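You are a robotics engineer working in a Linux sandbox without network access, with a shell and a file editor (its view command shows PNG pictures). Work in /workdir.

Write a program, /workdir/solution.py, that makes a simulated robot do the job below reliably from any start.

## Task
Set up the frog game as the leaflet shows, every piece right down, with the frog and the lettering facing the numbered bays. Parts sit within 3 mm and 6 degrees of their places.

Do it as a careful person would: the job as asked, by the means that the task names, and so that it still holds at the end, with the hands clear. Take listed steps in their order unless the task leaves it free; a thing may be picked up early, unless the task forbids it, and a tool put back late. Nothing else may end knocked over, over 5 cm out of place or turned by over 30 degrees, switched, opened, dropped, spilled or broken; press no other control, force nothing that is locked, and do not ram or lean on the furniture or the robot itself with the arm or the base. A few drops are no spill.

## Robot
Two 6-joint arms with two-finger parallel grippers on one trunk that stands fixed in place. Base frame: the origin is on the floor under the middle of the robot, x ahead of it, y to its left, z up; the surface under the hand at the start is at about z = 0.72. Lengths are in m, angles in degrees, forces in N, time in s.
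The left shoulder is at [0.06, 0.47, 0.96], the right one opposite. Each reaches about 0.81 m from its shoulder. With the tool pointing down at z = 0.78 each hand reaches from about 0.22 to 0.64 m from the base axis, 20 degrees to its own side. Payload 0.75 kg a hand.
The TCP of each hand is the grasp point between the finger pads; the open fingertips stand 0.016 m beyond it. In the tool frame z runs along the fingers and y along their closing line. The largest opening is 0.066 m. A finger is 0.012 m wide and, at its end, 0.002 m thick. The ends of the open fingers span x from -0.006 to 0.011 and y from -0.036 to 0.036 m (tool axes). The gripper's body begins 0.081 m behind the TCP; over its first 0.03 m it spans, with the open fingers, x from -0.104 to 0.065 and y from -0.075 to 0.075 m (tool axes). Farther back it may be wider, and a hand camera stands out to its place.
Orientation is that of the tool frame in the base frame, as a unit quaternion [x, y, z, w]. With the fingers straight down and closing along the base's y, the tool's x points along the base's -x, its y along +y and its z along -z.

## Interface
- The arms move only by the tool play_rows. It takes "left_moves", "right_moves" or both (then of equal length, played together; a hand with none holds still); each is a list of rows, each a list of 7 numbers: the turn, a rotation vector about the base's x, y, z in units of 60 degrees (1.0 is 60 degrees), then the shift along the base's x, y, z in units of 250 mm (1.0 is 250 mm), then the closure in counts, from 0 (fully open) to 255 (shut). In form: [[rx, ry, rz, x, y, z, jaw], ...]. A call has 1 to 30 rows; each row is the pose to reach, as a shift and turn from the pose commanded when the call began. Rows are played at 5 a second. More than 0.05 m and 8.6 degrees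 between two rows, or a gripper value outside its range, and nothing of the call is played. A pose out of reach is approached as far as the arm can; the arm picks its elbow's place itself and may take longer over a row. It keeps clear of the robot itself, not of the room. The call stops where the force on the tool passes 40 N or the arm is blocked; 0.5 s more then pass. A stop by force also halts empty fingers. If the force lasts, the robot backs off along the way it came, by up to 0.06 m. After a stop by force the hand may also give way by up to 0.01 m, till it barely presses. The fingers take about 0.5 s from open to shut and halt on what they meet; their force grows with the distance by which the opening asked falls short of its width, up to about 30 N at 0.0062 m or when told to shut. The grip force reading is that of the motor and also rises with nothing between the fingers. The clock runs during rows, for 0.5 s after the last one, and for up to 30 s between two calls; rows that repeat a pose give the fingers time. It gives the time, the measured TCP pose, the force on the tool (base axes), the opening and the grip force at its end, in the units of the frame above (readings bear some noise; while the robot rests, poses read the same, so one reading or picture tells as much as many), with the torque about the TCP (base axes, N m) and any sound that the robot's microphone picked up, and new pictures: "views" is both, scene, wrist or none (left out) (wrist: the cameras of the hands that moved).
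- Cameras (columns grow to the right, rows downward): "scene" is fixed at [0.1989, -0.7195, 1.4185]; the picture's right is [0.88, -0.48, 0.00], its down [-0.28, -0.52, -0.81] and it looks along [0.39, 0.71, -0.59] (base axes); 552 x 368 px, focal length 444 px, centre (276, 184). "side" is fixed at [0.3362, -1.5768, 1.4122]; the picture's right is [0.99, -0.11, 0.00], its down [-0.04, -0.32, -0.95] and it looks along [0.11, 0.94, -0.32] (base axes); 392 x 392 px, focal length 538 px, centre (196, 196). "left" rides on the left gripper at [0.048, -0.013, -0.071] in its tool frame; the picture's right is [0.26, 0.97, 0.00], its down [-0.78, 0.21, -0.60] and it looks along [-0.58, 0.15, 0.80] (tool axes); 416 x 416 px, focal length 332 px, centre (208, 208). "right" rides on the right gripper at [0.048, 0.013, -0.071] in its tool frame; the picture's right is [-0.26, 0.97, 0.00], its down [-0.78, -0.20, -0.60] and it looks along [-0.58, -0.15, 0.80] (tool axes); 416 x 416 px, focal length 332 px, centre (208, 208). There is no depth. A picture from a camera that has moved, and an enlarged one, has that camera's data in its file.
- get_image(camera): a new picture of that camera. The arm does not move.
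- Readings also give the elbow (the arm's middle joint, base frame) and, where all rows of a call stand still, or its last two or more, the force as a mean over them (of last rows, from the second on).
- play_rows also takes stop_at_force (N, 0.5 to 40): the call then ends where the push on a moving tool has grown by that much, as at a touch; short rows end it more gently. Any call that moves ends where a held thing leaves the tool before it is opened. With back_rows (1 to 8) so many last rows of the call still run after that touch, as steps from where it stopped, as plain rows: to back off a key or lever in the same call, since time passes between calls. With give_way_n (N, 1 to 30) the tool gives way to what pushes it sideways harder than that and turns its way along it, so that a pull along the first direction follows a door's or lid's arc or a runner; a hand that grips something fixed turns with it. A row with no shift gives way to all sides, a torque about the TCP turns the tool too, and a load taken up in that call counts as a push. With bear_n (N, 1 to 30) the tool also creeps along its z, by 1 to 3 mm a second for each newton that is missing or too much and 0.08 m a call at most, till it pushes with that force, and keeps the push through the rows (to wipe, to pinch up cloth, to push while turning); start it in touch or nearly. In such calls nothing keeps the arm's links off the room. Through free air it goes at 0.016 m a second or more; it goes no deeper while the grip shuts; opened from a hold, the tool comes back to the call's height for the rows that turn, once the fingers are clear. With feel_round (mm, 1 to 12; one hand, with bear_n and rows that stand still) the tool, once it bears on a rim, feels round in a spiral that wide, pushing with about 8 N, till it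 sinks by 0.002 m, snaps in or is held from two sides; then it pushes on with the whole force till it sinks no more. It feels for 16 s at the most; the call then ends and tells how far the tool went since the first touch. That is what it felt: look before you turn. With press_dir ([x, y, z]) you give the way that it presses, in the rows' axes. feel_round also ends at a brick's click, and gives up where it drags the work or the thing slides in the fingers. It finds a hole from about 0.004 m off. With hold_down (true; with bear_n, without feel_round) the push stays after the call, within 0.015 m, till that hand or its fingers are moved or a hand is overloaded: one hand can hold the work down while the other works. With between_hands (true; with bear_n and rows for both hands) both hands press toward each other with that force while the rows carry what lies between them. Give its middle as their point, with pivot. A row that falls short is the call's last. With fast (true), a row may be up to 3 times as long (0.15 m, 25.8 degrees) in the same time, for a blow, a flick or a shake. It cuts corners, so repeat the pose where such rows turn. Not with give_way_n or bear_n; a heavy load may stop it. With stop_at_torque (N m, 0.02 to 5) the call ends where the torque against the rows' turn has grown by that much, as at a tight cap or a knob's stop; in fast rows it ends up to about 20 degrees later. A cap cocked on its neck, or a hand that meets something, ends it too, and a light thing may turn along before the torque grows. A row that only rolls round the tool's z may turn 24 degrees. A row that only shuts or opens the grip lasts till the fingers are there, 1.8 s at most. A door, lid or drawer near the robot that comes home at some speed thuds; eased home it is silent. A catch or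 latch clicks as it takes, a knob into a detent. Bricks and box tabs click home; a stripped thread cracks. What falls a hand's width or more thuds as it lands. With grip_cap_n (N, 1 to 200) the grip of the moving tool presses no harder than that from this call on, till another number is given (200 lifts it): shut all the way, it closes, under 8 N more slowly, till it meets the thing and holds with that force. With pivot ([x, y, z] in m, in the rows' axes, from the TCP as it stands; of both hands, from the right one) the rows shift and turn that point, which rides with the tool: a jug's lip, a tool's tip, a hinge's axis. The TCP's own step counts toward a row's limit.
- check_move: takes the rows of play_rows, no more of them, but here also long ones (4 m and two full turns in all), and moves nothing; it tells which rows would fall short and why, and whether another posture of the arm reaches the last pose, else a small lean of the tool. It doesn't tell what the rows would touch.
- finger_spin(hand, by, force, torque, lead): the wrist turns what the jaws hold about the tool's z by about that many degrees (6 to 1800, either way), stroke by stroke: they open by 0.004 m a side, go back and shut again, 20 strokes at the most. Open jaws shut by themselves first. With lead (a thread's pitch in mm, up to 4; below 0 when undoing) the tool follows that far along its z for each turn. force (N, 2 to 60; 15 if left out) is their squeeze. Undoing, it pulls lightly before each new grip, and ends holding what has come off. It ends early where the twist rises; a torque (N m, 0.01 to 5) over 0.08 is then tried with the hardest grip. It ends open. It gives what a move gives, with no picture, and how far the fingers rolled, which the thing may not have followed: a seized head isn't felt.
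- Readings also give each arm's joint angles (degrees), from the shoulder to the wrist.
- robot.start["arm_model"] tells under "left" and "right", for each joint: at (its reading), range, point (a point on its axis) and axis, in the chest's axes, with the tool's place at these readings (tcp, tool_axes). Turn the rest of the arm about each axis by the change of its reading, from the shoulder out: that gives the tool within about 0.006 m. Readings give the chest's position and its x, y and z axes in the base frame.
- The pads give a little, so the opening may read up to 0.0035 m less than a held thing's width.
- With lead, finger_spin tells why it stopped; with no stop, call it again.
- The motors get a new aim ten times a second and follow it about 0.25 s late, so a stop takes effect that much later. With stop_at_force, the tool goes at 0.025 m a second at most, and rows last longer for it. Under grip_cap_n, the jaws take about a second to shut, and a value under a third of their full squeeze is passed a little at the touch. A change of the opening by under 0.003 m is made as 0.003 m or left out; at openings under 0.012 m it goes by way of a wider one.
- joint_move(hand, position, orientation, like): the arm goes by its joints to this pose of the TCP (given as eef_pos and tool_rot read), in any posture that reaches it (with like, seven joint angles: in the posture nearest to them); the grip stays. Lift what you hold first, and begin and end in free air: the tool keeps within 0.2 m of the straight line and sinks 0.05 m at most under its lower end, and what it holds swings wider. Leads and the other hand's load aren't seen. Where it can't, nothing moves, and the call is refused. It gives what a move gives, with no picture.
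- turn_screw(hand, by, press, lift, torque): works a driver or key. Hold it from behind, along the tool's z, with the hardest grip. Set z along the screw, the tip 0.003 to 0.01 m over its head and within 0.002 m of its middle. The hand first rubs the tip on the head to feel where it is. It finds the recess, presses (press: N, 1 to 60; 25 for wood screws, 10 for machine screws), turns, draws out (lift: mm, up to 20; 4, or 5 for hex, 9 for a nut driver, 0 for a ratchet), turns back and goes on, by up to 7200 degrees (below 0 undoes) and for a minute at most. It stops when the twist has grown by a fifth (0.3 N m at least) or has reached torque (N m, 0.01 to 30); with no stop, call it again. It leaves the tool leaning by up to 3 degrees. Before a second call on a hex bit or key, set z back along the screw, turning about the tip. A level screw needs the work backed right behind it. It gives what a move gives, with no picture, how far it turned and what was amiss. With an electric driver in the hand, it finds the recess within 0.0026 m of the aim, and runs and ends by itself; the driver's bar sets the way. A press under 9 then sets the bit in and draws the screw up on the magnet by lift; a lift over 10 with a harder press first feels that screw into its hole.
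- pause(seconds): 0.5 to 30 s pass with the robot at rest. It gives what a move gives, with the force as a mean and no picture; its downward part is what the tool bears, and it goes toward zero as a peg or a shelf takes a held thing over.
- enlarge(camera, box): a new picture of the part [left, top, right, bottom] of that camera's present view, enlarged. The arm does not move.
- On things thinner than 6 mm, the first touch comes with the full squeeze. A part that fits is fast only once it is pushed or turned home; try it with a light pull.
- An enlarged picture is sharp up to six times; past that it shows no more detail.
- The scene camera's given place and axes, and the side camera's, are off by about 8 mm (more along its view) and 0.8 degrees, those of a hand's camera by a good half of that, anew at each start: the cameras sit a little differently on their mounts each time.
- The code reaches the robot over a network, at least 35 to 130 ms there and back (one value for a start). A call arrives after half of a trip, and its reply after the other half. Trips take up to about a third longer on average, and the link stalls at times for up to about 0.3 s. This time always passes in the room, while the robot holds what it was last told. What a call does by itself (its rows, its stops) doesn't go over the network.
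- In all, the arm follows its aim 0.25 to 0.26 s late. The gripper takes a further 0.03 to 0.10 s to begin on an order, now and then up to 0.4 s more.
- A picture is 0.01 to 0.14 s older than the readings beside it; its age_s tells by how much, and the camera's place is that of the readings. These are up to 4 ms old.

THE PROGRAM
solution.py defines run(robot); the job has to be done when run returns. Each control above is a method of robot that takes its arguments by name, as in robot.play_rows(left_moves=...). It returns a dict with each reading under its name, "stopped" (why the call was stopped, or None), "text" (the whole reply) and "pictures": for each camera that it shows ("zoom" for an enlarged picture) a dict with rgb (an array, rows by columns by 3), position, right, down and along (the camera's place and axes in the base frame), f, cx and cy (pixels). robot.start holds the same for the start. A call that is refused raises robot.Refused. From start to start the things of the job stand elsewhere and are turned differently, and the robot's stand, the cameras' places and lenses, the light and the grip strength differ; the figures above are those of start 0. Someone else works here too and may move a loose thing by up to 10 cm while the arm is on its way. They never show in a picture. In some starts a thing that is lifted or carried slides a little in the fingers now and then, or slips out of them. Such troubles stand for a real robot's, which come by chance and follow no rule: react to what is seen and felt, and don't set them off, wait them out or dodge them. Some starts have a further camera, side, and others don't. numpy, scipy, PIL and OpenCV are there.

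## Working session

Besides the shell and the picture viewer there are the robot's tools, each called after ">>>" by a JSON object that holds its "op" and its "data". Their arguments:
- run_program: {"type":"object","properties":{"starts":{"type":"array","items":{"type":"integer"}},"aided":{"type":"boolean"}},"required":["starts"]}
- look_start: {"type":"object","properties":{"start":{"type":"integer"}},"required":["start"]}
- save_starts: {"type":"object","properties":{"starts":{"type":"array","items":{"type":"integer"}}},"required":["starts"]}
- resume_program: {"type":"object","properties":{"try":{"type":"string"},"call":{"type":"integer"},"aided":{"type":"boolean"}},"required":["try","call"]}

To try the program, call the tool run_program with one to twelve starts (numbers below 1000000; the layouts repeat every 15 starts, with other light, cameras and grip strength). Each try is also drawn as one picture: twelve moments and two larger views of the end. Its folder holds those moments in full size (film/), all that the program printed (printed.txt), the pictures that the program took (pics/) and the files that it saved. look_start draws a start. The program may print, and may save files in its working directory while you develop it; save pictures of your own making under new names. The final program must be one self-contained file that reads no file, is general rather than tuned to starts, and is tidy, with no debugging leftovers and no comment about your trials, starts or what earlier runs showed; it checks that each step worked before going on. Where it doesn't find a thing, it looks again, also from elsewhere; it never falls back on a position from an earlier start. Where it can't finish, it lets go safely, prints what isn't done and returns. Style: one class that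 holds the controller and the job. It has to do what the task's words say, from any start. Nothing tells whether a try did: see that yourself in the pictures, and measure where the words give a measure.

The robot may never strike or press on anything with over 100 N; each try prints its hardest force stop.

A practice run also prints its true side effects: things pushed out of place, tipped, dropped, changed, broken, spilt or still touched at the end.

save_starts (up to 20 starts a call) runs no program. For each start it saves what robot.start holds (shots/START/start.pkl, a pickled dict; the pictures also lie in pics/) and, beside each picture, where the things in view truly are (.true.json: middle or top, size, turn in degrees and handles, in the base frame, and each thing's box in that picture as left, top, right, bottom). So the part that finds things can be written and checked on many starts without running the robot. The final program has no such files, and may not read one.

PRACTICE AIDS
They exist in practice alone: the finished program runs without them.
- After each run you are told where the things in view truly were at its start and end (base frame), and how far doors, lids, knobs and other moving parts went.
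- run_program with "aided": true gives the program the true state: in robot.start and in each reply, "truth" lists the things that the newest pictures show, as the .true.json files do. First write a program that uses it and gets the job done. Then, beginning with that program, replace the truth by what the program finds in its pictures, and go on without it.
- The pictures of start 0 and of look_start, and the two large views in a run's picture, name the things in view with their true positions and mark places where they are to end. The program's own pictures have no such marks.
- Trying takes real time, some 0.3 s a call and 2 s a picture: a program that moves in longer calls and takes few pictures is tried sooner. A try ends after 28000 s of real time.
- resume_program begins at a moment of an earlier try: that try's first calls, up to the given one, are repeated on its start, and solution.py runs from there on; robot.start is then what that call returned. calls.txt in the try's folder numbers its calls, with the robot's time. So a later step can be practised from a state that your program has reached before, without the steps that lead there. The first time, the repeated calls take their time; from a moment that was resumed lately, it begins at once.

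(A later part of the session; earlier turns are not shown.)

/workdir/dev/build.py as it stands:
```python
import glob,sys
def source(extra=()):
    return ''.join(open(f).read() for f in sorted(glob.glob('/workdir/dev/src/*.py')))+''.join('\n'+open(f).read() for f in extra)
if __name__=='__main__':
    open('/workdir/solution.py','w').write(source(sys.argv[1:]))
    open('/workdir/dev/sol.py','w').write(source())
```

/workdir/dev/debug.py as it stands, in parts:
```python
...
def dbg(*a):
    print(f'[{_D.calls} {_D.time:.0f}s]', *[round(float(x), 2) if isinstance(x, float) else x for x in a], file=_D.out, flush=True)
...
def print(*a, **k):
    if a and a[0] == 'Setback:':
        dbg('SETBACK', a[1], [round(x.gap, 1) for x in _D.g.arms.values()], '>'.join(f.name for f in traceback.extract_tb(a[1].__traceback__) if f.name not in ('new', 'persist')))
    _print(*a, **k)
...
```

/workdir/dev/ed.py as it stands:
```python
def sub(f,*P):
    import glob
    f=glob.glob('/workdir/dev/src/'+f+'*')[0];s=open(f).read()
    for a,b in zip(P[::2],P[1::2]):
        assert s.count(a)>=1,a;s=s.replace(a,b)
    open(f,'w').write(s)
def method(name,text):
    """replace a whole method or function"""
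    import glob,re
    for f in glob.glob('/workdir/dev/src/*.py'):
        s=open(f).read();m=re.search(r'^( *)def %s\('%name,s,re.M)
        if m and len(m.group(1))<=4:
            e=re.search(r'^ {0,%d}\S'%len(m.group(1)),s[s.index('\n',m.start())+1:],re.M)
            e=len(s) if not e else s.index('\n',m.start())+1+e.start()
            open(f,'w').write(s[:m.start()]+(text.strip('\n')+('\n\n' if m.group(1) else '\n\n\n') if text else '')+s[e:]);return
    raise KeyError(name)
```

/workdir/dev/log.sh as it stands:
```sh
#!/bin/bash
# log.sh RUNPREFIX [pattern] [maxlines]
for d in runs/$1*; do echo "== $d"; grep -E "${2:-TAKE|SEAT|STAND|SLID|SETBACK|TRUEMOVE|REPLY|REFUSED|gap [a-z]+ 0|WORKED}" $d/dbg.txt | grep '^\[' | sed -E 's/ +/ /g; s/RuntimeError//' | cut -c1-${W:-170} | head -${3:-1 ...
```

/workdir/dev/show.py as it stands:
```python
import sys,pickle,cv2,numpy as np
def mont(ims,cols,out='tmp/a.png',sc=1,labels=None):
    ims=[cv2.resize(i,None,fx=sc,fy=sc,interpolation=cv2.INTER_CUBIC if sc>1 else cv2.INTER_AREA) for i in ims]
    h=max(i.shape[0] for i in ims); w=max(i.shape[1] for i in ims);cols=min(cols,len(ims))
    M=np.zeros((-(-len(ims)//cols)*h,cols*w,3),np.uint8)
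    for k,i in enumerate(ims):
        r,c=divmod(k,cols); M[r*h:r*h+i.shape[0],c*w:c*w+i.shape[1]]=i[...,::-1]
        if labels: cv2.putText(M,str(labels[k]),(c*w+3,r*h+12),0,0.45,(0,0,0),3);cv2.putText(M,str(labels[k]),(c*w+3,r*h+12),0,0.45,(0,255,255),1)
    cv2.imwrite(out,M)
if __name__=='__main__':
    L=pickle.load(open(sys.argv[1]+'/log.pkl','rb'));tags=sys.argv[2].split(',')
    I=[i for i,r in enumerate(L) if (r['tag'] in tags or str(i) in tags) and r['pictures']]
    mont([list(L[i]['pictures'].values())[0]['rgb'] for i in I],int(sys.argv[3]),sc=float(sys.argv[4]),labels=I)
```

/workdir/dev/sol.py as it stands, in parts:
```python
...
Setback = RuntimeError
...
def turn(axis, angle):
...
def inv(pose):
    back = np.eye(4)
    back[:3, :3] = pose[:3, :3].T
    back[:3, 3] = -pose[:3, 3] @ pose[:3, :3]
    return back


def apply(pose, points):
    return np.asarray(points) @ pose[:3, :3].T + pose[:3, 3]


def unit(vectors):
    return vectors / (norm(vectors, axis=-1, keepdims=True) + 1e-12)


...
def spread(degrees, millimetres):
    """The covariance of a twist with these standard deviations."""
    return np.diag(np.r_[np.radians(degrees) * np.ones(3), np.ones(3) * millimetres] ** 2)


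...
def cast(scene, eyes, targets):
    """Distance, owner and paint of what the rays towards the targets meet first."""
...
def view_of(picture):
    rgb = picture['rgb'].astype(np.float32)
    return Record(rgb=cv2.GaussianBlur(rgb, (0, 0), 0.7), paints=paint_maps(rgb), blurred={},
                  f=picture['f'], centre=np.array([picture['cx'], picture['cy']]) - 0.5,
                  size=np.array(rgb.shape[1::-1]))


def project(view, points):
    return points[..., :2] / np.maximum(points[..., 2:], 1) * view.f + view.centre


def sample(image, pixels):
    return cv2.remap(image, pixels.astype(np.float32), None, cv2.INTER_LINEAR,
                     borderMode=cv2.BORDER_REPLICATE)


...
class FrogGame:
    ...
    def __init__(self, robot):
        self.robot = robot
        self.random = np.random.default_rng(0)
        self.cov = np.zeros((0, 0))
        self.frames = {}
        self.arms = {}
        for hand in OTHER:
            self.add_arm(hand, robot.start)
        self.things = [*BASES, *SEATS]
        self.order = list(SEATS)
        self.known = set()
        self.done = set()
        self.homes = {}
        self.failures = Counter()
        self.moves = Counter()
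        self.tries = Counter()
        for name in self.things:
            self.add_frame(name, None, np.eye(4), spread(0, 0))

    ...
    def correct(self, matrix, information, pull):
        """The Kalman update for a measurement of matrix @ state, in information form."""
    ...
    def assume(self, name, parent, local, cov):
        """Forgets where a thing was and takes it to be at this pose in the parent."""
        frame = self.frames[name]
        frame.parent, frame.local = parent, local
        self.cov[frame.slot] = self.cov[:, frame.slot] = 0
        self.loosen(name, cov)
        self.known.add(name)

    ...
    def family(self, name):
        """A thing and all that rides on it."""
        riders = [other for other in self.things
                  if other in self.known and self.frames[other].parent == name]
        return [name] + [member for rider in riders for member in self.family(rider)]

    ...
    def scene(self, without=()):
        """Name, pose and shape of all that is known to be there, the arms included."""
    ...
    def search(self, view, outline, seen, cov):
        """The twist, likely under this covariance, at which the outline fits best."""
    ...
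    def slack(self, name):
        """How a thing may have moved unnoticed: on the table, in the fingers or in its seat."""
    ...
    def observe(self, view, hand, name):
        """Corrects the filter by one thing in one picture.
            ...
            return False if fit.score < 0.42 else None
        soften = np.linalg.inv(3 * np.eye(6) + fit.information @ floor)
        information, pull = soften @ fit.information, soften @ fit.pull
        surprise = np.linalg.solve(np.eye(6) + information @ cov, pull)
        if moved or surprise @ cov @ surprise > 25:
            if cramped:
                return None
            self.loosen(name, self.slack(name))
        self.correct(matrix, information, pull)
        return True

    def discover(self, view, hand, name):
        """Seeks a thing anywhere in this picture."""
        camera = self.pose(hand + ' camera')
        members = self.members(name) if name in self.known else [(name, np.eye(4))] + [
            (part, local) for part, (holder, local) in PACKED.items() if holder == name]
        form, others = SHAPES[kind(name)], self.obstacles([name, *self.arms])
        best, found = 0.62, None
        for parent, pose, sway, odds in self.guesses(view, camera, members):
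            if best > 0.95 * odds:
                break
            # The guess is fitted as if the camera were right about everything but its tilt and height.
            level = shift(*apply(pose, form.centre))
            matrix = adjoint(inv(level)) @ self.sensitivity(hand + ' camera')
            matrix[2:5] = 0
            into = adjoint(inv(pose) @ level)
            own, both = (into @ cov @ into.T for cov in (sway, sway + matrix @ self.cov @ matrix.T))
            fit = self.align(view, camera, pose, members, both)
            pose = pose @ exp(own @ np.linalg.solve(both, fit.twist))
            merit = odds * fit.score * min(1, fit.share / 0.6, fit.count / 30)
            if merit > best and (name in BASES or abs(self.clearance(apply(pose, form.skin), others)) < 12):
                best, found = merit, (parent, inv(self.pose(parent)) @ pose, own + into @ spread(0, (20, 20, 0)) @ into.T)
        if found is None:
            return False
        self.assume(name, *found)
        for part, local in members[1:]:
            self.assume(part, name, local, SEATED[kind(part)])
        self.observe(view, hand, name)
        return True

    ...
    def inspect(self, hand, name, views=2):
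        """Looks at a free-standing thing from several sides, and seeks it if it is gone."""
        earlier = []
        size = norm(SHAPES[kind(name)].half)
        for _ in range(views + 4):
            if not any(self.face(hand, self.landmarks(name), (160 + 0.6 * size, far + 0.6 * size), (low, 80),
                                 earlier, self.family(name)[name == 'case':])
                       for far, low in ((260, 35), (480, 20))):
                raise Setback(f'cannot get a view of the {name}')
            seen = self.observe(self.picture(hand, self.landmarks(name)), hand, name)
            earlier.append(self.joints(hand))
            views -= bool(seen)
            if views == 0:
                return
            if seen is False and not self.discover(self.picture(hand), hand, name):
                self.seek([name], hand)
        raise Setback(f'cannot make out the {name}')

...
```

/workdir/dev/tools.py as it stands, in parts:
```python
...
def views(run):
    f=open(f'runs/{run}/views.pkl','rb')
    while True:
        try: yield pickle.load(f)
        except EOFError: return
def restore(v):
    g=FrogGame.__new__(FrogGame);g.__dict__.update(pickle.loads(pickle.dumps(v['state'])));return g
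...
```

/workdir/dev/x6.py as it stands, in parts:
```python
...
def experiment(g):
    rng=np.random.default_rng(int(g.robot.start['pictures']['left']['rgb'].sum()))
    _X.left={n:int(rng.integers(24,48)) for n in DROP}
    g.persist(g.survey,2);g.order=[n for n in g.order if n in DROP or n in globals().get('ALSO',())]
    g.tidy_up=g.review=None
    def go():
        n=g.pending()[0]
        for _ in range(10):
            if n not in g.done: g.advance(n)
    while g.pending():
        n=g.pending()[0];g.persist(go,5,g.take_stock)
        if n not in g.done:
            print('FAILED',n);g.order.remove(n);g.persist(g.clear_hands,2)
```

View /workdir/tmp/a.png

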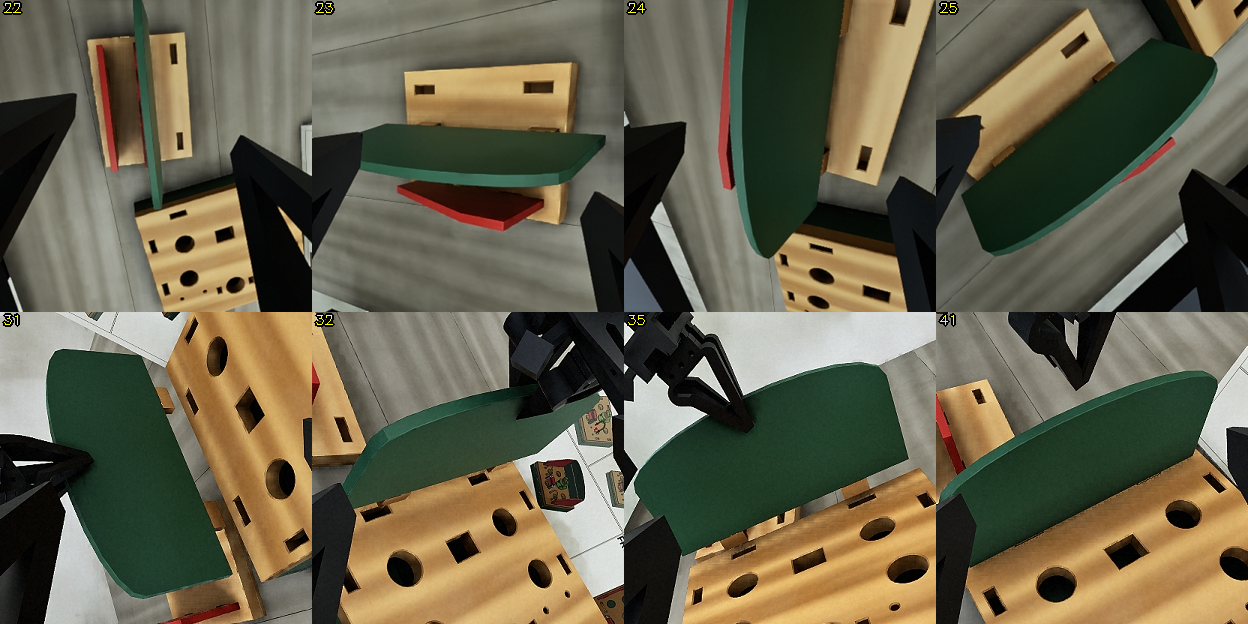

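```bash
cd /workdir && export OMP_NUM_THREADS=1 && cat > tmp/f.py <<'E'
import sys;sys.path.insert(0,'dev')
from tools import *
import re,glob
def stripe(g,view,hand,name='back board'):
    camera,pose=g.pose(hand+' camera'),g.pose(name)
    eye=apply(inv(pose),camera[:3,3]);side=np.sign(eye[1])
    grid=np.array([[(x,4.5*side,z) for z in range(52,69)] for x in range(-100,101,5)],float)
    pts=apply(pose,grid);px=project(view,apply(inv(camera),pts))
    mid=pts[:,8]
    depth,_,_=cast(g.scene([name]),camera[:3,3],mid)
    slant=np.abs(unit(eye-grid[:,8])[:,1])
    ok=((px>0)&(px<view.size)).all((1,2))&(depth>norm(mid-camera[:3,3],axis=1))&(slant>0.3)
    y=sample(view.paints['yellow'],px)
    step=y.max(1)-np.maximum(y[:,0],y[:,-1])
    return side,ok.sum(),((y.max(1)>0.4)[ok].mean(),(step>0.3)[ok].mean(),np.median(step[ok])) if ok.sum() else (0,0,0)
R={}
for d in sorted(glob.glob('runs/035*')+glob.glob('runs/036*')):
    ns={int(m[1]) for l in open(d+'/dbg.txt') for m in [re.search(r'obs #(\d+) \w+ back board',l)] if m}
    out=[]
    for v in views(d[5:]):
        if v['n'] in ns:
            g=restore(v)
            if 'back board' not in g.known: continue
            view=view_of(v['pic']);r=g.observe(view,v['cam'],'back board')
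            s,n,m=stripe(g,view,v['cam'])
            if n>=15: out.append(f"{v['n']}{str(r)[0]}{'F' if s<0 else 'b'}:{m[0]:.1f}/{m[1]:.1f}")
    print(d[5:],' '.join(out))
E
python3 tmp/f.py
```

```text
035_start208 92TF:1.0/1.0 93TF:1.0/1.0 94TF:1.0/1.0 96TF:1.0/1.0 98TF:1.0/1.0 157Tb:0.0/0.0
035_start209 97TF:1.0/1.0 98TF:1.0/1.0 100TF:1.0/1.0 102TF:1.0/1.0
035_start210 96TF:1.0/1.0 100TF:1.0/0.9 101TF:1.0/1.0 103TF:1.0/0.7 105TF:1.0/0.9 135TF:1.0/1.0
035_start211 96Tb:0.0/0.0 97Tb:0.0/0.0 99Tb:0.0/0.0 101Tb:0.0/0.0
035_start212 104TF:1.0/1.0 105TF:1.0/1.0 107TF:1.0/1.0 109TF:1.0/1.0 141TF:0.2/0.3 143TF:1.0/1.0
035_start213 96TF:1.0/1.0 136TF:1.0/1.0
035_start214 129Tb:0.0/0.0
035_start216 
035_start217 106TF:1.0/1.0 148TF:1.0/1.0
035_start218 128TF:1.0/1.0 129TF:1.0/1.0 131TF:0.9/0.9 133TF:1.0/1.0
035_start219 116Tb:0.0/0.0 117Tb:0.0/0.0 119Tb:0.0/0.0 121Tb:0.0/0.0 159Tb:0.0/0.0
035_start220 112Tb:0.0/0.0 116Tb:0.0/0.0 117Tb:0.0/0.0 119Tb:0.0/0.0 121Tb:0.0/0.0 173TF:1.0/1.0
036_start228 24TF:0.0/0.0 25TF:0.0/0.0 26TF:0.0/0.0 28TF:0.0/0.0 31NF:0.0/0.0 33NF:0.0/0.0 34NF:0.0/0.0 35NF:0.0/0.0 36TF:0.0/0.0 37TF:0.0/0.0 39TF:0.0/0.0 41TF:0.0/0.0
036_start230 25Tb:0.0/0.0 27Tb:0.0/0.0 31Tb:0.0/0.0 36Tb:0.0/0.0 39TF:1.0/1.0 40TF:1.0/1.0 41TF:1.0/1.0 43TF:1.0/1.0 45TF:1.0/1.0 54TF:1.0/1.0 55TF:1.0/1.0 56TF:1.0/1.0 58TF:1.0/1.0 60TF:1.0/1.0
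036_start237 28TF:1.0/0.7 35TF:1.0/1.0 36TF:1.0/1.0 38TF:1.0/1.0 40TF:1.0/1.0
036_start239 28Tb:1.0/1.0 29Tb:1.0/1.0 30TF:0.0/0.0 36TF:0.0/0.0 37TF:0.0/0.0 38TF:0.0/0.0 40TF:0.0/0.0 42TF:0.0/0.0
```

```bash
cd /workdir && export OMP_NUM_THREADS=1 && cat > tmp/e.py <<'E'
import sys;sys.path.insert(0,'dev')
from ed import *
sub('45','''        self.correct(matrix, information, pull)
        return True
''','''        self.correct(matrix, information, pull)
        if 'back board' in self.family(name):
            self.check_facing(view, hand, 'back board')
        return True

    def check_facing(self, view, hand, name):
        """Weighs up, by the stripe under the lettering, which way round the back board is."""
        frame, pose, camera = self.frames[name], self.pose(name), self.pose(hand + ' camera')
        eye = apply(inv(pose), camera[:3, 3])
        band = np.array([[(x, np.copysign(4.5, eye[1]), z) for z in range(52, 69)] for x in range(-100, 101, 5)])
        pixels, rays = project(view, apply(inv(camera) @ pose, band)), band.mean(1) - eye
        depth = cast(self.scene([name]), camera[:3, 3], apply(pose, band.mean(1)))[0]
        plain = (((pixels > 0) & (pixels < view.size)).all((1, 2)) & (depth > norm(rays, axis=1))
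                 & (np.abs(unit(rays)[:, 1]) > 0.3) & (sample(view.paints['green'], pixels[:, ::16]) > 0.3).all(1))
        striped = sample(view.paints['yellow'], pixels).max(1)[plain] > 0.4
        if len(striped) > 14 and not 0.05 < striped.mean() < 0.7:
            self.facing = min(self.facing + (1 if (striped.mean() > 0.5) == (eye[1] < 0) else -1), 3)
        if self.facing < 0:
            self.facing, frame.local = 1, frame.local @ turn('z', 180)
            self.assume(name, frame.parent, frame.local, self.slack(name) + spread(1, 1))
            self.done.discard(name)
            raise Setback(f'the {name} faces the other way')
''','''        self.assume(name, *found)
''','''        self.assume(name, *found)
        self.facing *= name != 'back board'
''','''            views -= bool(seen)
''','''            views -= bool(seen and (self.facing or name != 'back board'))
''')
sub('30','''        self.homes = {}
''','''        self.homes = {}
        self.facing = 1
''')
E
python3 tmp/e.py && cat > tmp/f.py <<'E'
import sys;sys.path.insert(0,'dev')
from tools import *
import re,glob
for d in sorted(glob.glob('runs/035*')+glob.glob('runs/036*')):
    ns={int(m[1]):m[2] for l in open(d+'/dbg.txt') for m in [re.search(r'obs #(\d+) \w+ (back board|rack|case) True',l)] if m}
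    good=0;bad=[]
    for v in views(d[5:]):
        if v['n'] in ns:
            g=restore(v);g.facing=2
            if 'back board' not in g.family(ns[v['n']]) or 'back board' not in g.known: continue
            view=view_of(v['pic']);r=g.observe(view,v['cam'],ns[v['n']])
            good+=g.facing==3
            if g.facing==1: bad.append(v['n'])
    print(d[5:],good,bad)
E
python3 tmp/f.py
```

```text
035_start208 15 []
035_start209 18 []
035_start210 14 []
035_start211 6 []
035_start212 13 []
035_start213 10 []
035_start214 5 []
035_start216 13 []
035_start217 9 []
035_start218 11 []
035_start219 14 []
035_start220 12 []
036_start228 2 [24, 25, 26, 28, 36, 37, 39, 41, 78, 90, 91, 93, 95]
036_start230 22 []
036_start237 15 []
036_start239 2 [28, 29, 30, 36, 37, 38, 42, 47, 73, 83, 84, 88]
```

```bash
cd /workdir && W=200 dev/log.sh 035 'SETBACK' 6 | grep -v '^==' | cut -c1-150; echo; W=200 dev/log.sh 031 'SETBACK' 4 | grep -v '^==' | cut -c1-150; cat dev/src/60_move.py
```

```text
[355 858s] SETBACK no grasp takes the side board 1 to its seat [65.7, 66.0] set_up>advance>fetch>make_room
[361 869s] SETBACK no grasp takes the side board 1 to its seat [65.7, 66.0] set_up>advance>fetch>make_room
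[399 951s] SETBACK no grasp takes the side board 1 to its seat [65.7, 66.0] set_up>advance>fetch>make_room
[405 962s] SETBACK no grasp takes the side board 1 to its seat [65.7, 66.0] set_up>advance>fetch>make_room
[375 933s] SETBACK the left arm was stopped [0.0, 65.8] set_up>advance>seat>travel>sweep>follow
[386 952s] SETBACK no grasp takes the side board 1 to its seat [66.1, 65.8] set_up>advance>fetch>make_room
[392 962s] SETBACK no grasp takes the side board 1 to its seat [66.1, 65.8] set_up>advance>fetch>make_room
[398 972s] SETBACK no grasp takes the side board 1 to its seat [66.1, 65.8] set_up>advance>fetch>make_room
[404 982s] SETBACK no grasp takes the side board 1 to its seat [66.1, 65.8] set_up>advance>fetch>make_room
[410 992s] SETBACK no grasp takes the side board 1 to its seat [66.1, 65.8] set_up>advance>fetch>make_room
[166 456s] SETBACK the right hand does not get to its place [65.9, 39.7] set_up>advance>seat>settle
[160 401s] SETBACK the right arm was stopped [65.5, 0.0] set_up>advance>fetch>take>glide>follow
[181 437s] SETBACK no grasp takes the post 2 to its seat [65.5, 65.8] set_up>advance>fetch>make_room
[191 455s] SETBACK no grasp takes the post 2 to its seat [65.5, 65.8] set_up>advance>fetch>make_room
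[201 473s] SETBACK no grasp takes the post 2 to its seat [65.5, 65.8] set_up>advance>fetch>make_room
[211 491s] SETBACK no grasp takes the post 2 to its seat [65.5, 65.8] set_up>advance>fetch>make_room
[221 509s] SETBACK no grasp takes the post 2 to its seat [65.5, 65.8] set_up>advance>fetch>make_room
[224 566s] SETBACK the right arm does not reach [66.0, 4.9] set_up>advance>seat>glide>line>reach
[207 520s] SETBACK the post 2 is not right down [66.0, 24.0] set_up>advance>seat

[319 793s] SETBACK the back board is not where it was [25.3, 65.9] set_up>advance>fetch>take>close_in>confirm
[87 239s] SETBACK the right arm was stopped [65.8, 0.0] set_up>advance>seat>travel>sweep>follow
[269 684s] SETBACK the back board is not right down [25.3, 66.0] set_up>advance>seat
[282 712s] SETBACK the back board is not where it was [25.3, 66.0] set_up>advance>fetch>take>close_in>confirm
[454 1154s] SETBACK the left arm was stopped [0.0, 66.0] tidy_up>slide>glide>follow
[469 1189s] SETBACK the left arm was stopped [0.0, 66.0] tidy_up>slide>glide>follow
[130 354s] SETBACK the post 1 did not go in [65.7, 7.3] set_up>advance>seat
[281 684s] SETBACK the back board is not where it was [25.2, 21.4] set_up>advance>fetch>take>close_in>confirm
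[153 378s] SETBACK the right arm was stopped [65.9, 0.0] set_up>advance>fetch>take>glide>follow
[319 781s] SETBACK the wheel did not go in [1.4, 65.5] set_up>advance>seat
[114 297s] SETBACK the fingers did not close on the frog as they should [66.0, 51.2] set_up>advance>fetch>take>close_in
[137 338s] SETBACK the fingers did not close on the frog as they should [66.0, 51.2] set_up>advance>fetch>take>close_in
[156 372s] SETBACK the frog is not where it was [66.0, 56.7] set_up>advance>fetch>take>close_in>confirm
[206 497s] SETBACK the right arm was stopped [66.0, 0.0] set_up>advance>fetch>take>glide>follow
[68 197s] SETBACK the right arm was stopped [61.8, 0.0] set_up>advance>fetch>put_down>stand>travel>sweep>follow
[157 394s] SETBACK the post 2 did not go in [66.0, 7.3] set_up>advance>seat
    # ----------------------------------------------------------------------- moving

    def lag(self, hand, joints, heading):
        """How far each joint's command has to lead it, going this way, against friction and weight."""
        stretch = max(norm(apply(links(hand, joints)[-1], [0, 0, -0.7 * HAND])[:2]) / 500, 0.45)
        rising = np.array([0.12, -0.1 - 0.25 * stretch, 0, 0.2, 0.1, 0.2])
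        falling = np.array([-0.12, 0.4 - 2.4 * stretch, -0.85, -0.2, -0.35, -0.2])
        sag = give(hand, joints, np.array([0, 0, self.weight(hand)]))
        learnt = self.arms[hand].learnt
        return sag + 0.6 * np.abs(sag) * heading + np.where(heading > 0, rising + learnt[1], falling + learnt[0])

    def play(self, hand, commands, **options):
        """Plays joint commands, one a row; tells whether all of them ran."""
        arm = self.arms[hand]
        path = [arm.command]
        for command in commands:
            count = int(strides(hand, [path[-1], command])[0] / 0.95) + 1
            path += list(np.linspace(path[-1], command, count + 1)[1:])
        for first in range(1, len(path), 30):
            before = links(hand, arm.command)[-1]
            tools = [links(hand, command)[-1] for command in path[first:first + 30]]
            rows = [np.r_[np.degrees(log(tool @ inv(before))[:3]) / 60,
                          (tool - before)[:3, 3] / 250, arm.jaw].tolist() for tool in tools]
            reply = self.take_readings(self.robot.play_rows(**{hand + '_moves': rows}, **options))
            arm.command = path[first + len(rows) - 1]
            if reply['stopped'] or any('out of reach' in key for key in reply):
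                # A stop resets the commands of both arms.
                for either in self.arms.values():
                    either.command, either.in_step = either.read, False
                return False
        return True

    def synchronise(self, hand):
        """Makes the robot's own idea of the commanded pose the same as ours."""
        arm = self.arms[hand]
        command = self.neutral(hand)
        tool = shift(*SHOULDER[hand]) @ links(hand, command)[-1]
        try:
            self.take_readings(self.robot.joint_move(
                hand=hand, position=(tool[:3, 3] / 1000).tolist(),
                orientation=Rotation.from_matrix(tool[:3, :3]).as_quat().tolist(),
                like=np.insert(command, 2, 0).tolist()))
        except self.robot.Refused:
            return
        arm.command, arm.in_step = command, True

    def commands(self, hand, path):
        """Commands that take the true joints along a path, despite offsets and friction."""
        arm = self.arms[hand]
        last, commands = self.joints(hand), []
        extra = arm.command - arm.read - self.lag(hand, last, arm.heading)
        for joints in path:
            moving = np.abs(joints - last) > 0.05
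            arm.heading = np.where(moving, np.sign(joints - last), arm.heading)
            last, extra = np.where(moving, joints, last), extra * ~moving
            commands.append(joints - arm.offsets + self.lag(hand, joints, arm.heading) + extra)
        return np.array(commands)

    def follow(self, hand, commands, rest=3):
        if not self.play(hand, [*commands, *[commands[-1]] * rest]):
            raise Setback(f'the {hand} arm was stopped')

    def reach(self, hand, tool):
        joints = self.joints_for(hand, tool, LEEWAY)
        if joints is None:
            raise Setback(f'the {hand} arm does not reach')
        return joints

    def line(self, hand, origin, tool, speed):
        """The joints, row by row, along a straight move of the tool."""
        twist = log(inv(origin) @ tool)
        count = int(max(norm(twist[3:]), 200 * norm(twist[:3])) * 5 / speed) + 2
        return np.array([self.reach(hand, origin @ exp(twist * share)) for share in eased(count)])

    def glide(self, hand, tool, speed=30.0):
        """A straight move through free air, which also teaches the joints' present lag."""
        arm, start = self.arms[hand], self.joints(hand)
        path = self.line(hand, self.pose(hand), tool, speed)
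        self.follow(hand, self.commands(hand, path), 5)
        miss = np.clip(path[-1] - self.joints(hand), -0.6, 0.6) * (np.abs(path[-1] - start) > 0.25)
        arm.learnt[(arm.heading > 0).astype(int), range(6)] += 0.35 * miss
        arm.learnt = np.clip(arm.learnt, -0.9, 0.9)

    def wrist_steps(self, hand, point):
        """Steps of the wrist that shift a point by a millimetre in x or y, or turn it a degree.

        Shoulder and elbow have too much friction for such small moves."""
        twists = joint_twists(hand, self.joints(hand), shift(*-point) @ self.pose(hand + ' base'))[:, 3:]
        effect = np.vstack([twists[3:5], np.degrees(twists[2]), 0.08 * np.eye(3)])
        return np.vstack([np.zeros((3, 3)), np.linalg.pinv(effect)[:, :3]])

    def settle(self, hand, tool):
        """Glides to a pose, and again if the joints stuck on the way."""
        for _ in range(3):
            self.glide(hand, tool, 20)
            miss = norm((tool - self.pose(hand))[:3, 3] * [1, 1, 0.7])
            if miss < 1.7:
                break
        if miss > 6:
            self.arms[hand].in_step = False
            raise Setback(f'the {hand} hand does not get to its place')

    def relax(self, hand):
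        """Eases the command back to where the arm is, so that it no longer pushes."""
        arm = self.arms[hand]
        self.play(hand, np.linspace(arm.command, self.neutral(hand), 6)[1:])

    def neutral(self, hand):
        read = self.arms[hand].read
        return read + (self.lag(hand, read, 1) + self.lag(hand, read, -1)) / 2

    def set_gap(self, hand, gap, rest=4):
        arm = self.arms[hand]
        arm.jaw = float(np.clip(255 * (1 - gap / OPEN), 0, 255))
        self.play(hand, [arm.command] * rest)

    def route(self, hand, goal, effort):
        """Corners of a joint path that keeps the arm and its load clear, or None."""
        load = self.family(hand)[1:]
        start = self.joints(hand)
        # An arm may begin inside a zone that is only kept clear as a precaution.
        obstacles = [obstacle for obstacle in self.obstacles([hand, *load])
                     if obstacle[2] or self.clearance(self.arm_points(hand, start), [obstacle]) > -10]
        carried = [apply(self.frames[name].local, SHAPES[kind(name)].skin) for name in load]

        def room(joints):
            points = [apply(self.tool_at(hand, joints), skin) for skin in carried]
            return self.gaps(np.vstack([self.arm_points(hand, joints), *points]), obstacles, 40)

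        def clear(a, b):
            # Near its ends, the path may be as tight as they are.
            length, done = 45 * np.abs(b - a) @ PACE + 1e-6, 0
            while done < length:
                joints = a + (b - a) * done / length
                need = np.min([np.minimum(0.8 * gaps, gaps - 2) + 20 * ramp(np.abs(joints - end) @ PACE, 1, 6)
                               for end, gaps in ends], axis=0)
                spare = (room(joints) - np.minimum(need, 20)).min()
                if spare < 0:
                    return False
                done += spare + 14
            return True

        def shortened(corners):
            skip = next((i for i in range(len(corners) - 1, 1, -1) if clear(corners[0], corners[i])), 1)
            return corners[:1] + shortened(corners[skip:]) if corners else []

        ends = [(start, room(start)), (goal, room(goal))]
        if clear(start, goal):
            return [start, goal]
        # Two trees of paths grow from the ends, first straight up and then at random.
        trees = [[start]], [[goal]]
        for attempt in range(effort):
            side, wild = attempt % 2, attempt >= 8
            branch = trees[side][self.random.integers(len(trees[side])) if wild else -1]
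            step = HOIST + wild * self.random.normal(size=6) * self.random.uniform(1, 6) / PACE
            branch = branch + [np.clip(branch[-1] + step, LOWEST, HIGHEST)]
            if clear(branch[-1], branch[-2]):
                trees[side].append(branch)
                other = min(trees[1 - side], key=lambda path: np.abs(path[-1] - branch[-1] - HOIST) @ PACE)
                if clear(branch[-1], other[-1]):
                    return shortened(other + branch[::-1] if side else branch + other[::-1])
        return None

    def sweep(self, hand, corners, pace):
        """Moves the joints from corner to corner, at this share of their full speed."""
        path, shares = [], np.linspace(0, 1, 21)
        for a, b in zip(corners, corners[1:]):
            rows = np.r_[0, strides(hand, np.linspace(a, b, 21)).cumsum()] / pace
            path += [a + (b - a) * np.interp(share * rows[-1], rows, shares) for share in eased(int(rows[-1]) + 4)]
        self.follow(hand, self.commands(hand, path))

    def travel(self, hand, goal, may_ask=True, gap=OPEN):
        """Goes to a posture round all that is known, sending the other arm away if need be."""
        if not self.arms[hand].in_step:
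            self.synchronise(hand)
        may_ask = may_ask and not self.held(OTHER[hand])
        if may_ask:
            self.make_way(hand, [goal])
        free = not self.held(hand)
        if free and gap < self.arms[hand].gap - 2:
            self.set_gap(hand, gap)
        corners = self.route(hand, goal, 30)
        if corners is None and may_ask:
            self.travel(OTHER[hand], REST, False)
        corners = corners or self.route(hand, goal, 1500)
        if corners is None:
            raise Setback('there is no clear way')
        self.sweep(hand, corners, 0.8 if free else 0.6)
        if free and gap > self.arms[hand].gap + 2:
            self.set_gap(hand, gap)

    def make_way(self, hand, postures):
        """Sends the other arm to rest if it is idle and near any of these postures."""
        other = self.obstacles([hand, 'stand', *self.things, *(name for name, _, _ in ROOM)])
        near = any(self.clearance(self.arm_points(hand, joints), other) < 35 for joints in postures)
        if near and not self.held(OTHER[hand]):
            self.travel(OTHER[hand], REST, False)
```

```bash
cd /workdir && sed -i "s/^DROP=.*/DROP=['post 1','post 2','wheel','hoop 1','hoop 2','back board']/; s/integers(24,48)/integers(16,42)/" dev/x6.py && python3 dev/build.py dev/debug.py dev/x6.py
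```

```text
(no output)
```

>>> {"op": "run_program", "data": {"starts": [228,239,216,233], "aided": true}}

```text
start 228: the program ran to its end; ended at 1534 s after 647 calls; force stops 0; side effects: none; picture: runs/037_start228/film.png
truly, at the start (base frame, m): frog game case middle [0.553, 0.032, 0.751], turned 6.0 degrees; back board middle [0.504, 0.311, 0.795], turned -93.0 degrees; side board middle [0.449, 0.314, 0.778], turned -93.0 degrees; side board middle [0.394, 0.318, 0.778], turned -93.0 degrees; brass hoop middle [0.465, -0.19, 0.763], turned -121.0 degrees; mill post middle [0.547, -0.21, 0.758], turned -121.0 degrees; brass hoop middle [0.419, -0.267, 0.763], turned -121.0 degrees; mill post middle [0.521, -0.253, 0.758], turned -121.0 degrees; mill wheel middle [0.673, -0.159, 0.735], turned -85.0 degrees; iron frog middle [0.746, -0.279, 0.765], turned -151.0 degrees; fittings block middle [0.481, -0.252, 0.731], turned -121.0 degrees; board rack middle [0.449, 0.314, 0.731], turned -93.0 degrees
truly, at the end (base frame, m): frog game case middle [0.399, 0.01, 0.751], turned -3.0 degrees; back board middle [0.404, 0.113, 0.835], turned -3.0 degrees; side board middle [0.449, 0.314, 0.778], turned -93.0 degrees; side board middle [0.394, 0.318, 0.778], turned -93.0 degrees; brass hoop middle [0.356, -0.237, 0.725], turned 7.0 degrees; mill post middle [0.363, -0.059, 0.797], turned 177.0 degrees; brass hoop middle [0.315, -0.048, 0.802], turned 177.0 degrees; mill post middle [0.512, -0.214, 0.747], turned 101.0 degrees; mill wheel middle [0.395, -0.061, 0.802], turned 174.0 degrees; iron frog middle [0.746, -0.279, 0.765], turned -151.0 degrees; board rack middle [0.449, 0.314, 0.731], turned -93.0 degrees; fittings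 block middle [0.48, -0.252, 0.731], turned -121.0 degrees
Setback: the right arm was stopped
Setback: no grasp takes the post 2 to its seat
Setback: no grasp takes the post 2 to its seat
Setback: no grasp takes the post 2 to its seat
Setback: no grasp takes the post 2 to its seat
FAILED post 2
Setback: the right arm was stopped
Setback: the post 1 is not where it was
Setback: the right arm was stopped
Setback: the wheel is not right down
Setback: the wheel is not right down
Setback: the wheel is not right down
Setback: the wheel is not where it was
FAILED wheel
Setback: the right arm was stopped
Setback: the right arm was stopped
Setback: the left arm was stopped
calls 647 pics 218 cpu 135

start 239: the program ran to its end; ended at 1153 s after 511 calls; force stops 0; side effects: none; picture: runs/037_start239/film.png
truly, at the start (base frame, m): frog game case middle [0.508, 0.064, 0.751], turned -98.0 degrees; back board middle [0.483, 0.376, 0.795], turned -118.0 degrees; side board middle [0.434, 0.402, 0.778], turned -118.0 degrees; side board middle [0.386, 0.428, 0.778], turned -118.0 degrees; brass hoop middle [0.378, -0.167, 0.763], turned -95.0 degrees; mill post middle [0.46, -0.149, 0.758], turned -95.0 degrees; brass hoop middle [0.37, -0.257, 0.763], turned -95.0 degrees; mill post middle [0.456, -0.199, 0.758], turned -95.0 degrees; mill wheel middle [0.559, -0.203, 0.735], turned -158.0 degrees; iron frog middle [0.563, -0.374, 0.765], turned 172.0 degrees; fittings block middle [0.419, -0.216, 0.731], turned -95.0 degrees
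truly, at the end (base frame, m): frog game case middle [0.362, 0.071, 0.751], turned -70.0 degrees; back board middle [0.459, 0.106, 0.834], turned -70.0 degrees; side board middle [0.434, 0.402, 0.778], turned -118.0 degrees; side board middle [0.386, 0.428, 0.778], turned -118.0 degrees; brass hoop middle [0.277, 0.125, 0.802], turned -70.0 degrees; mill post middle [0.285, 0.077, 0.797], turned 110.0 degrees; brass hoop middle [0.331, -0.025, 0.802], turned 109.0 degrees; mill post middle [0.307, 0.018, 0.797], turned -70.0 degrees; mill wheel middle [0.296, 0.048, 0.816], turned -69.0 degrees; iron frog middle [0.563, -0.374, 0.765], turned 172.0 degrees; board rack middle [0.434, 0.402, 0.731], turned -118.0 degrees; leaflet middle [0.806, 0.058, 0.853], turned -85.0 degrees; fittings block middle [0.419, -0.216, 0.731], turned -95.0 degrees
Setback: the right arm was stopped
Setback: the right arm was stopped
Setback: the right arm was stopped
Setback: the right arm was stopped
Setback: the right arm was stopped
Setback: the right arm was stopped
Setback: the left arm was stopped
calls 511 pics 166 cpu 90

start 216: the program ran to its end; ended at 1997 s after 737 calls; force stops 0; side effects: none; picture: runs/037_start216/film.png
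truly, at the start (base frame, m): frog game case middle [0.474, 0.082, 0.751], turned -169.0 degrees; back board middle [0.724, 0.354, 0.795], turned -98.0 degrees; side board middle [0.67, 0.361, 0.778], turned -98.0 degrees; side board middle [0.615, 0.368, 0.778], turned -98.0 degrees; brass hoop middle [0.585, -0.232, 0.763], turned -85.0 degrees; mill post middle [0.663, -0.2, 0.758], turned -85.0 degrees; brass hoop middle [0.593, -0.321, 0.763], turned -85.0 degrees; mill post middle [0.667, -0.25, 0.758], turned -85.0 degrees; mill wheel middle [0.405, -0.141, 0.735], turned -91.0 degrees; iron frog middle [0.456, -0.292, 0.765], turned -48.0 degrees
truly, at the end (base frame, m): frog game case middle [0.413, 0.13, 0.751], turned -178.0 degrees; back board middle [0.417, 0.027, 0.834], turned -178.0 degrees; side board middle [0.541, 0.448, 0.778], turned -87.0 degrees; side board middle [0.485, 0.445, 0.778], turned -87.0 degrees; brass hoop middle [0.49, 0.194, 0.802], turned -178.0 degrees; mill post middle [0.717, -0.21, 0.742], turned -107.0 degrees; brass hoop middle [0.536, -0.166, 0.725], turned 132.0 degrees; mill post middle [0.378, 0.198, 0.797], turned 2.0 degrees; mill wheel middle [0.41, 0.198, 0.802], turned -1.0 degrees; iron frog middle [0.456, -0.292, 0.765], turned -48.0 degrees; fittings block middle [0.632, -0.273, 0.731], turned -85.0 degrees
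Setback: the right arm was stopped
Setback: no grasp takes the post 1 to its seat
Setback: no grasp takes the post 1 to its seat
Setback: no grasp takes the post 1 to its seat
Setback: no grasp takes the post 1 to its seat
FAILED post 1
Setback: the right arm was stopped
Setback: the right arm was stopped
Setback: the wheel is not right down
Setback: the wheel is not right down
Setback: the right arm was stopped
Setback: the right arm was stopped
Setback: no grasp takes the hoop 2 to its seat
Setback: no grasp takes the hoop 2 to its seat
Setback: no grasp takes the hoop 2 to its seat
Setback: no grasp takes the hoop 2 to its seat
FAILED hoop 2
Setback: the left arm was stopped
Setback: the back board faces the other way
calls 737 pics 256 cpu 429

start 233: the program ran to its end; ended at 2488 s after 997 calls; force stops 0; side effects: none; picture: runs/037_start233/film.png
truly, at the start (base frame, m): frog game case middle [0.336, 0.105, 0.751], turned -107.0 degrees; back board middle [0.549, 0.424, 0.795], turned -93.0 degrees; side board middle [0.494, 0.427, 0.778], turned -93.0 degrees; side board middle [0.439, 0.43, 0.778], turned -93.0 degrees; brass hoop middle [0.537, -0.105, 0.763], turned -88.0 degrees; mill post middle [0.616, -0.077, 0.758], turned -88.0 degrees; brass hoop middle [0.541, -0.195, 0.763], turned -88.0 degrees; mill post middle [0.618, -0.127, 0.758], turned -88.0 degrees; mill wheel middle [0.536, 0.057, 0.735], turned -104.0 degrees; iron frog middle [0.307, -0.197, 0.765], turned 175.0 degrees; board rack middle [0.494, 0.427, 0.731], turned -93.0 degrees; fittings block middle [0.584, -0.149, 0.731], turned -88.0 degrees
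truly, at the end (base frame, m): frog game case middle [0.312, 0.016, 0.751], turned -88.0 degrees; back board middle [0.414, 0.02, 0.835], turned -88.0 degrees; side board middle [0.501, 0.434, 0.778], turned -93.0 degrees; side board middle [0.446, 0.437, 0.778], turned -93.0 degrees; brass hoop middle [0.339, -0.016, 0.786], turned -96.0 degrees; mill post middle [0.241, 0.045, 0.797], turned -88.0 degrees; brass hoop middle [0.247, 0.094, 0.802], turned -88.0 degrees; mill post middle [0.243, -0.017, 0.797], turned 92.0 degrees; mill wheel middle [0.241, 0.015, 0.816], turned 92.0 degrees; iron frog middle [0.307, -0.197, 0.765], turned 175.0 degrees; fittings block middle [0.515, -0.245, 0.731], turned -108.0 degrees; leaflet middle [0.809, 0.133, 0.853], turned -88.0 degrees
Setback: the right arm was stopped
Setback: cannot make out the post 1
Setback: cannot make out the post 1
Setback: the right arm was stopped
Setback: the left arm was stopped
Setback: the right arm was stopped
Setback: cannot find: block
Setback: cannot find: block
Setback: cannot find: block
Setback: cannot find: block
Setback: cannot find: block
FAILED hoop 2
Setback: the left arm was stopped
Setback: the back board faces the other way
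calls 997 pics 411 cpu 564
```

```bash
cd /workdir && W=140 dev/log.sh 037_start228 'INJECT|TAKE|SEAT|STAND|SETBACK|DISCOVER .* True|SLIDE' 60 | grep -v wheel
```

```text
== runs/037_start228
[6 14s] DISCOVER #1 right case True err [ 26. -17.1 -0. ] yaw -3.7 tilt 0 2.1s
[32 93s] DISCOVER #12 right block True err [ 0.8 -4.3 0.5] yaw -0.4 tilt 0 1.3s
[32 93s] DISCOVER #12 right rack True err [ 4.7 -2.3 0.5] yaw -0.7 tilt 0 1.0s
[34 98s] DISCOVER #13 right frog True err [ 1.3 -5.9 1.2] yaw -1.0 tilt 0 0.5s
[44 115s] TAKE right post 2 w 22 cost 4.44 z [ 0.45 0.74 -0.5 ] (522.9,-258.3,743.0 y-31.6)
[53 140s] SEAT right post 2 case (593.5,-41.0,782.0 y-84.7)
[54 143s] INJECT post 2 (508.8,-215.3,1026.6 y-23.1)
[56 145s] SETBACK the right arm was stopped [65.9, 0.0] go>advance>seat>travel>sweep>follow
[64 159s] DISCOVER #22 right post 2 True err [ 1.1 -5. -0.2] yaw -24.1 tilt 90 1.9s
[82 195s] SETBACK no grasp takes the post 2 to its seat [65.9, 65.7] go>advance>fetch>make_room
[94 213s] SETBACK no grasp takes the post 2 to its seat [65.9, 65.7] go>advance>fetch>make_room
[106 234s] SETBACK no grasp takes the post 2 to its seat [65.9, 65.7] go>advance>fetch>make_room
[118 254s] SETBACK no grasp takes the post 2 to its seat [65.9, 65.7] go>advance>fetch>make_room
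[122 266s] TAKE right post 1 w 22 cost 2.94 z [ 0.26 0.43 -0.87] (549.0,-215.7,743.0 y-31.6)
[131 288s] SEAT right post 1 case (532.0,-46.5,782.0 y-84.7)
[132 290s] INJECT post 1 (547.4,-209.1,830.8 y-29.5)
[134 292s] SETBACK the right arm was stopped [65.9, 0.0] go>advance>seat>travel>sweep>follow
[142 305s] DISCOVER #54 right post 1 True err [ 3.3 -9.5 -2.4] yaw 4.4 tilt 90 3.0s
[147 318s] DISCOVER #57 right post 1 True err [ 2.5 -4.9 -0.6] yaw 28.4 tilt 90 1.2s
[165 363s] TAKE right post 1 w 8 cost 5.76 z [ 0.5 0.03 -0.87] (664.4,-221.7,730.3 y139.4)
[169 374s] SETBACK the post 1 is not where it was [65.9, 24.4] go>advance>fetch>take>clasp>close_in>confirm
[182 396s] TAKE right post 1 w 8 cost 5.76 z [ 0.5 0.03 -0.87] (664.5,-221.7,730.2 y149.5)
[191 419s] SEAT right post 1 case (531.8,-45.1,782.0 y95.4)
[215 470s] SLIDE right case case w 46 at [-117. -26.55 2.8 ] (556.2,28.2,782.1 y5.4) -> (389.6,14.5,782.1 y-1.3)
[245 549s] SETBACK the right arm was stopped [65.9, 0.0] go>advance>seat>travel>sweep>follow
[427 978s] TAKE right hoop 2 w 6 cost 0.16 z [ 0.09 0.15 -0.98] (420.2,-271.1,742.9 y-121.6)
[436 999s] INJECT hoop 2 (421.6,-270.1,760.3 y-120.9)
[440 1004s] INJECT hoop 2 (420.3,-271.2,790.5 y-120.9)
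[442 1007s] SETBACK the right arm was stopped [65.9, 0.0] go>advance>fetch>take>glide>follow
[453 1026s] DISCOVER #156 right hoop 2 True err [ 0.7 -4.9 0.8] yaw -1.2 tilt 0 14.4s
[468 1071s] TAKE right hoop 2 w 6 cost 0.16 z [ 0.09 0.14 -0.99] (420.2,-271.4,742.3 y-121.8)
[480 1103s] SEAT right hoop 2 case (477.7,-60.6,782.0 y176.7)
[504 1162s] TAKE right hoop 1 w 6 cost 0.0 z [ 0. -0. -1.] (467.0,-194.8,742.9 y-121.5)
[513 1185s] SEAT right hoop 1 case (317.9,-51.3,782.0 y176.7)
[515 1192s] INJECT hoop 1 (409.8,-122.5,840.3 y-148.6)
[517 1194s] SETBACK the right arm was stopped [65.9, 0.0] go>advance>seat>travel>sweep>follow
[529 1255s] DISCOVER #180 right hoop 1 True err [ 0.8 -7.3 7.8] yaw 0.1 tilt 0 19.6s
[542 1306s] TAKE right hoop 1 w 6 cost 0.16 z [ 0.19 -0.01 -0.98] (478.1,-60.3,781.1 y176.3)
[554 1336s] SEAT right hoop 1 case (317.9,-51.3,782.0 y176.7)
[577 1385s] TAKE left back board w 9 cost 0.0 z [ 0. 0. -1.] (508.4,306.7,743.0 y-93.7)
[585 1403s] INJECT back board (510.4,306.5,762.0 y-93.8)
```

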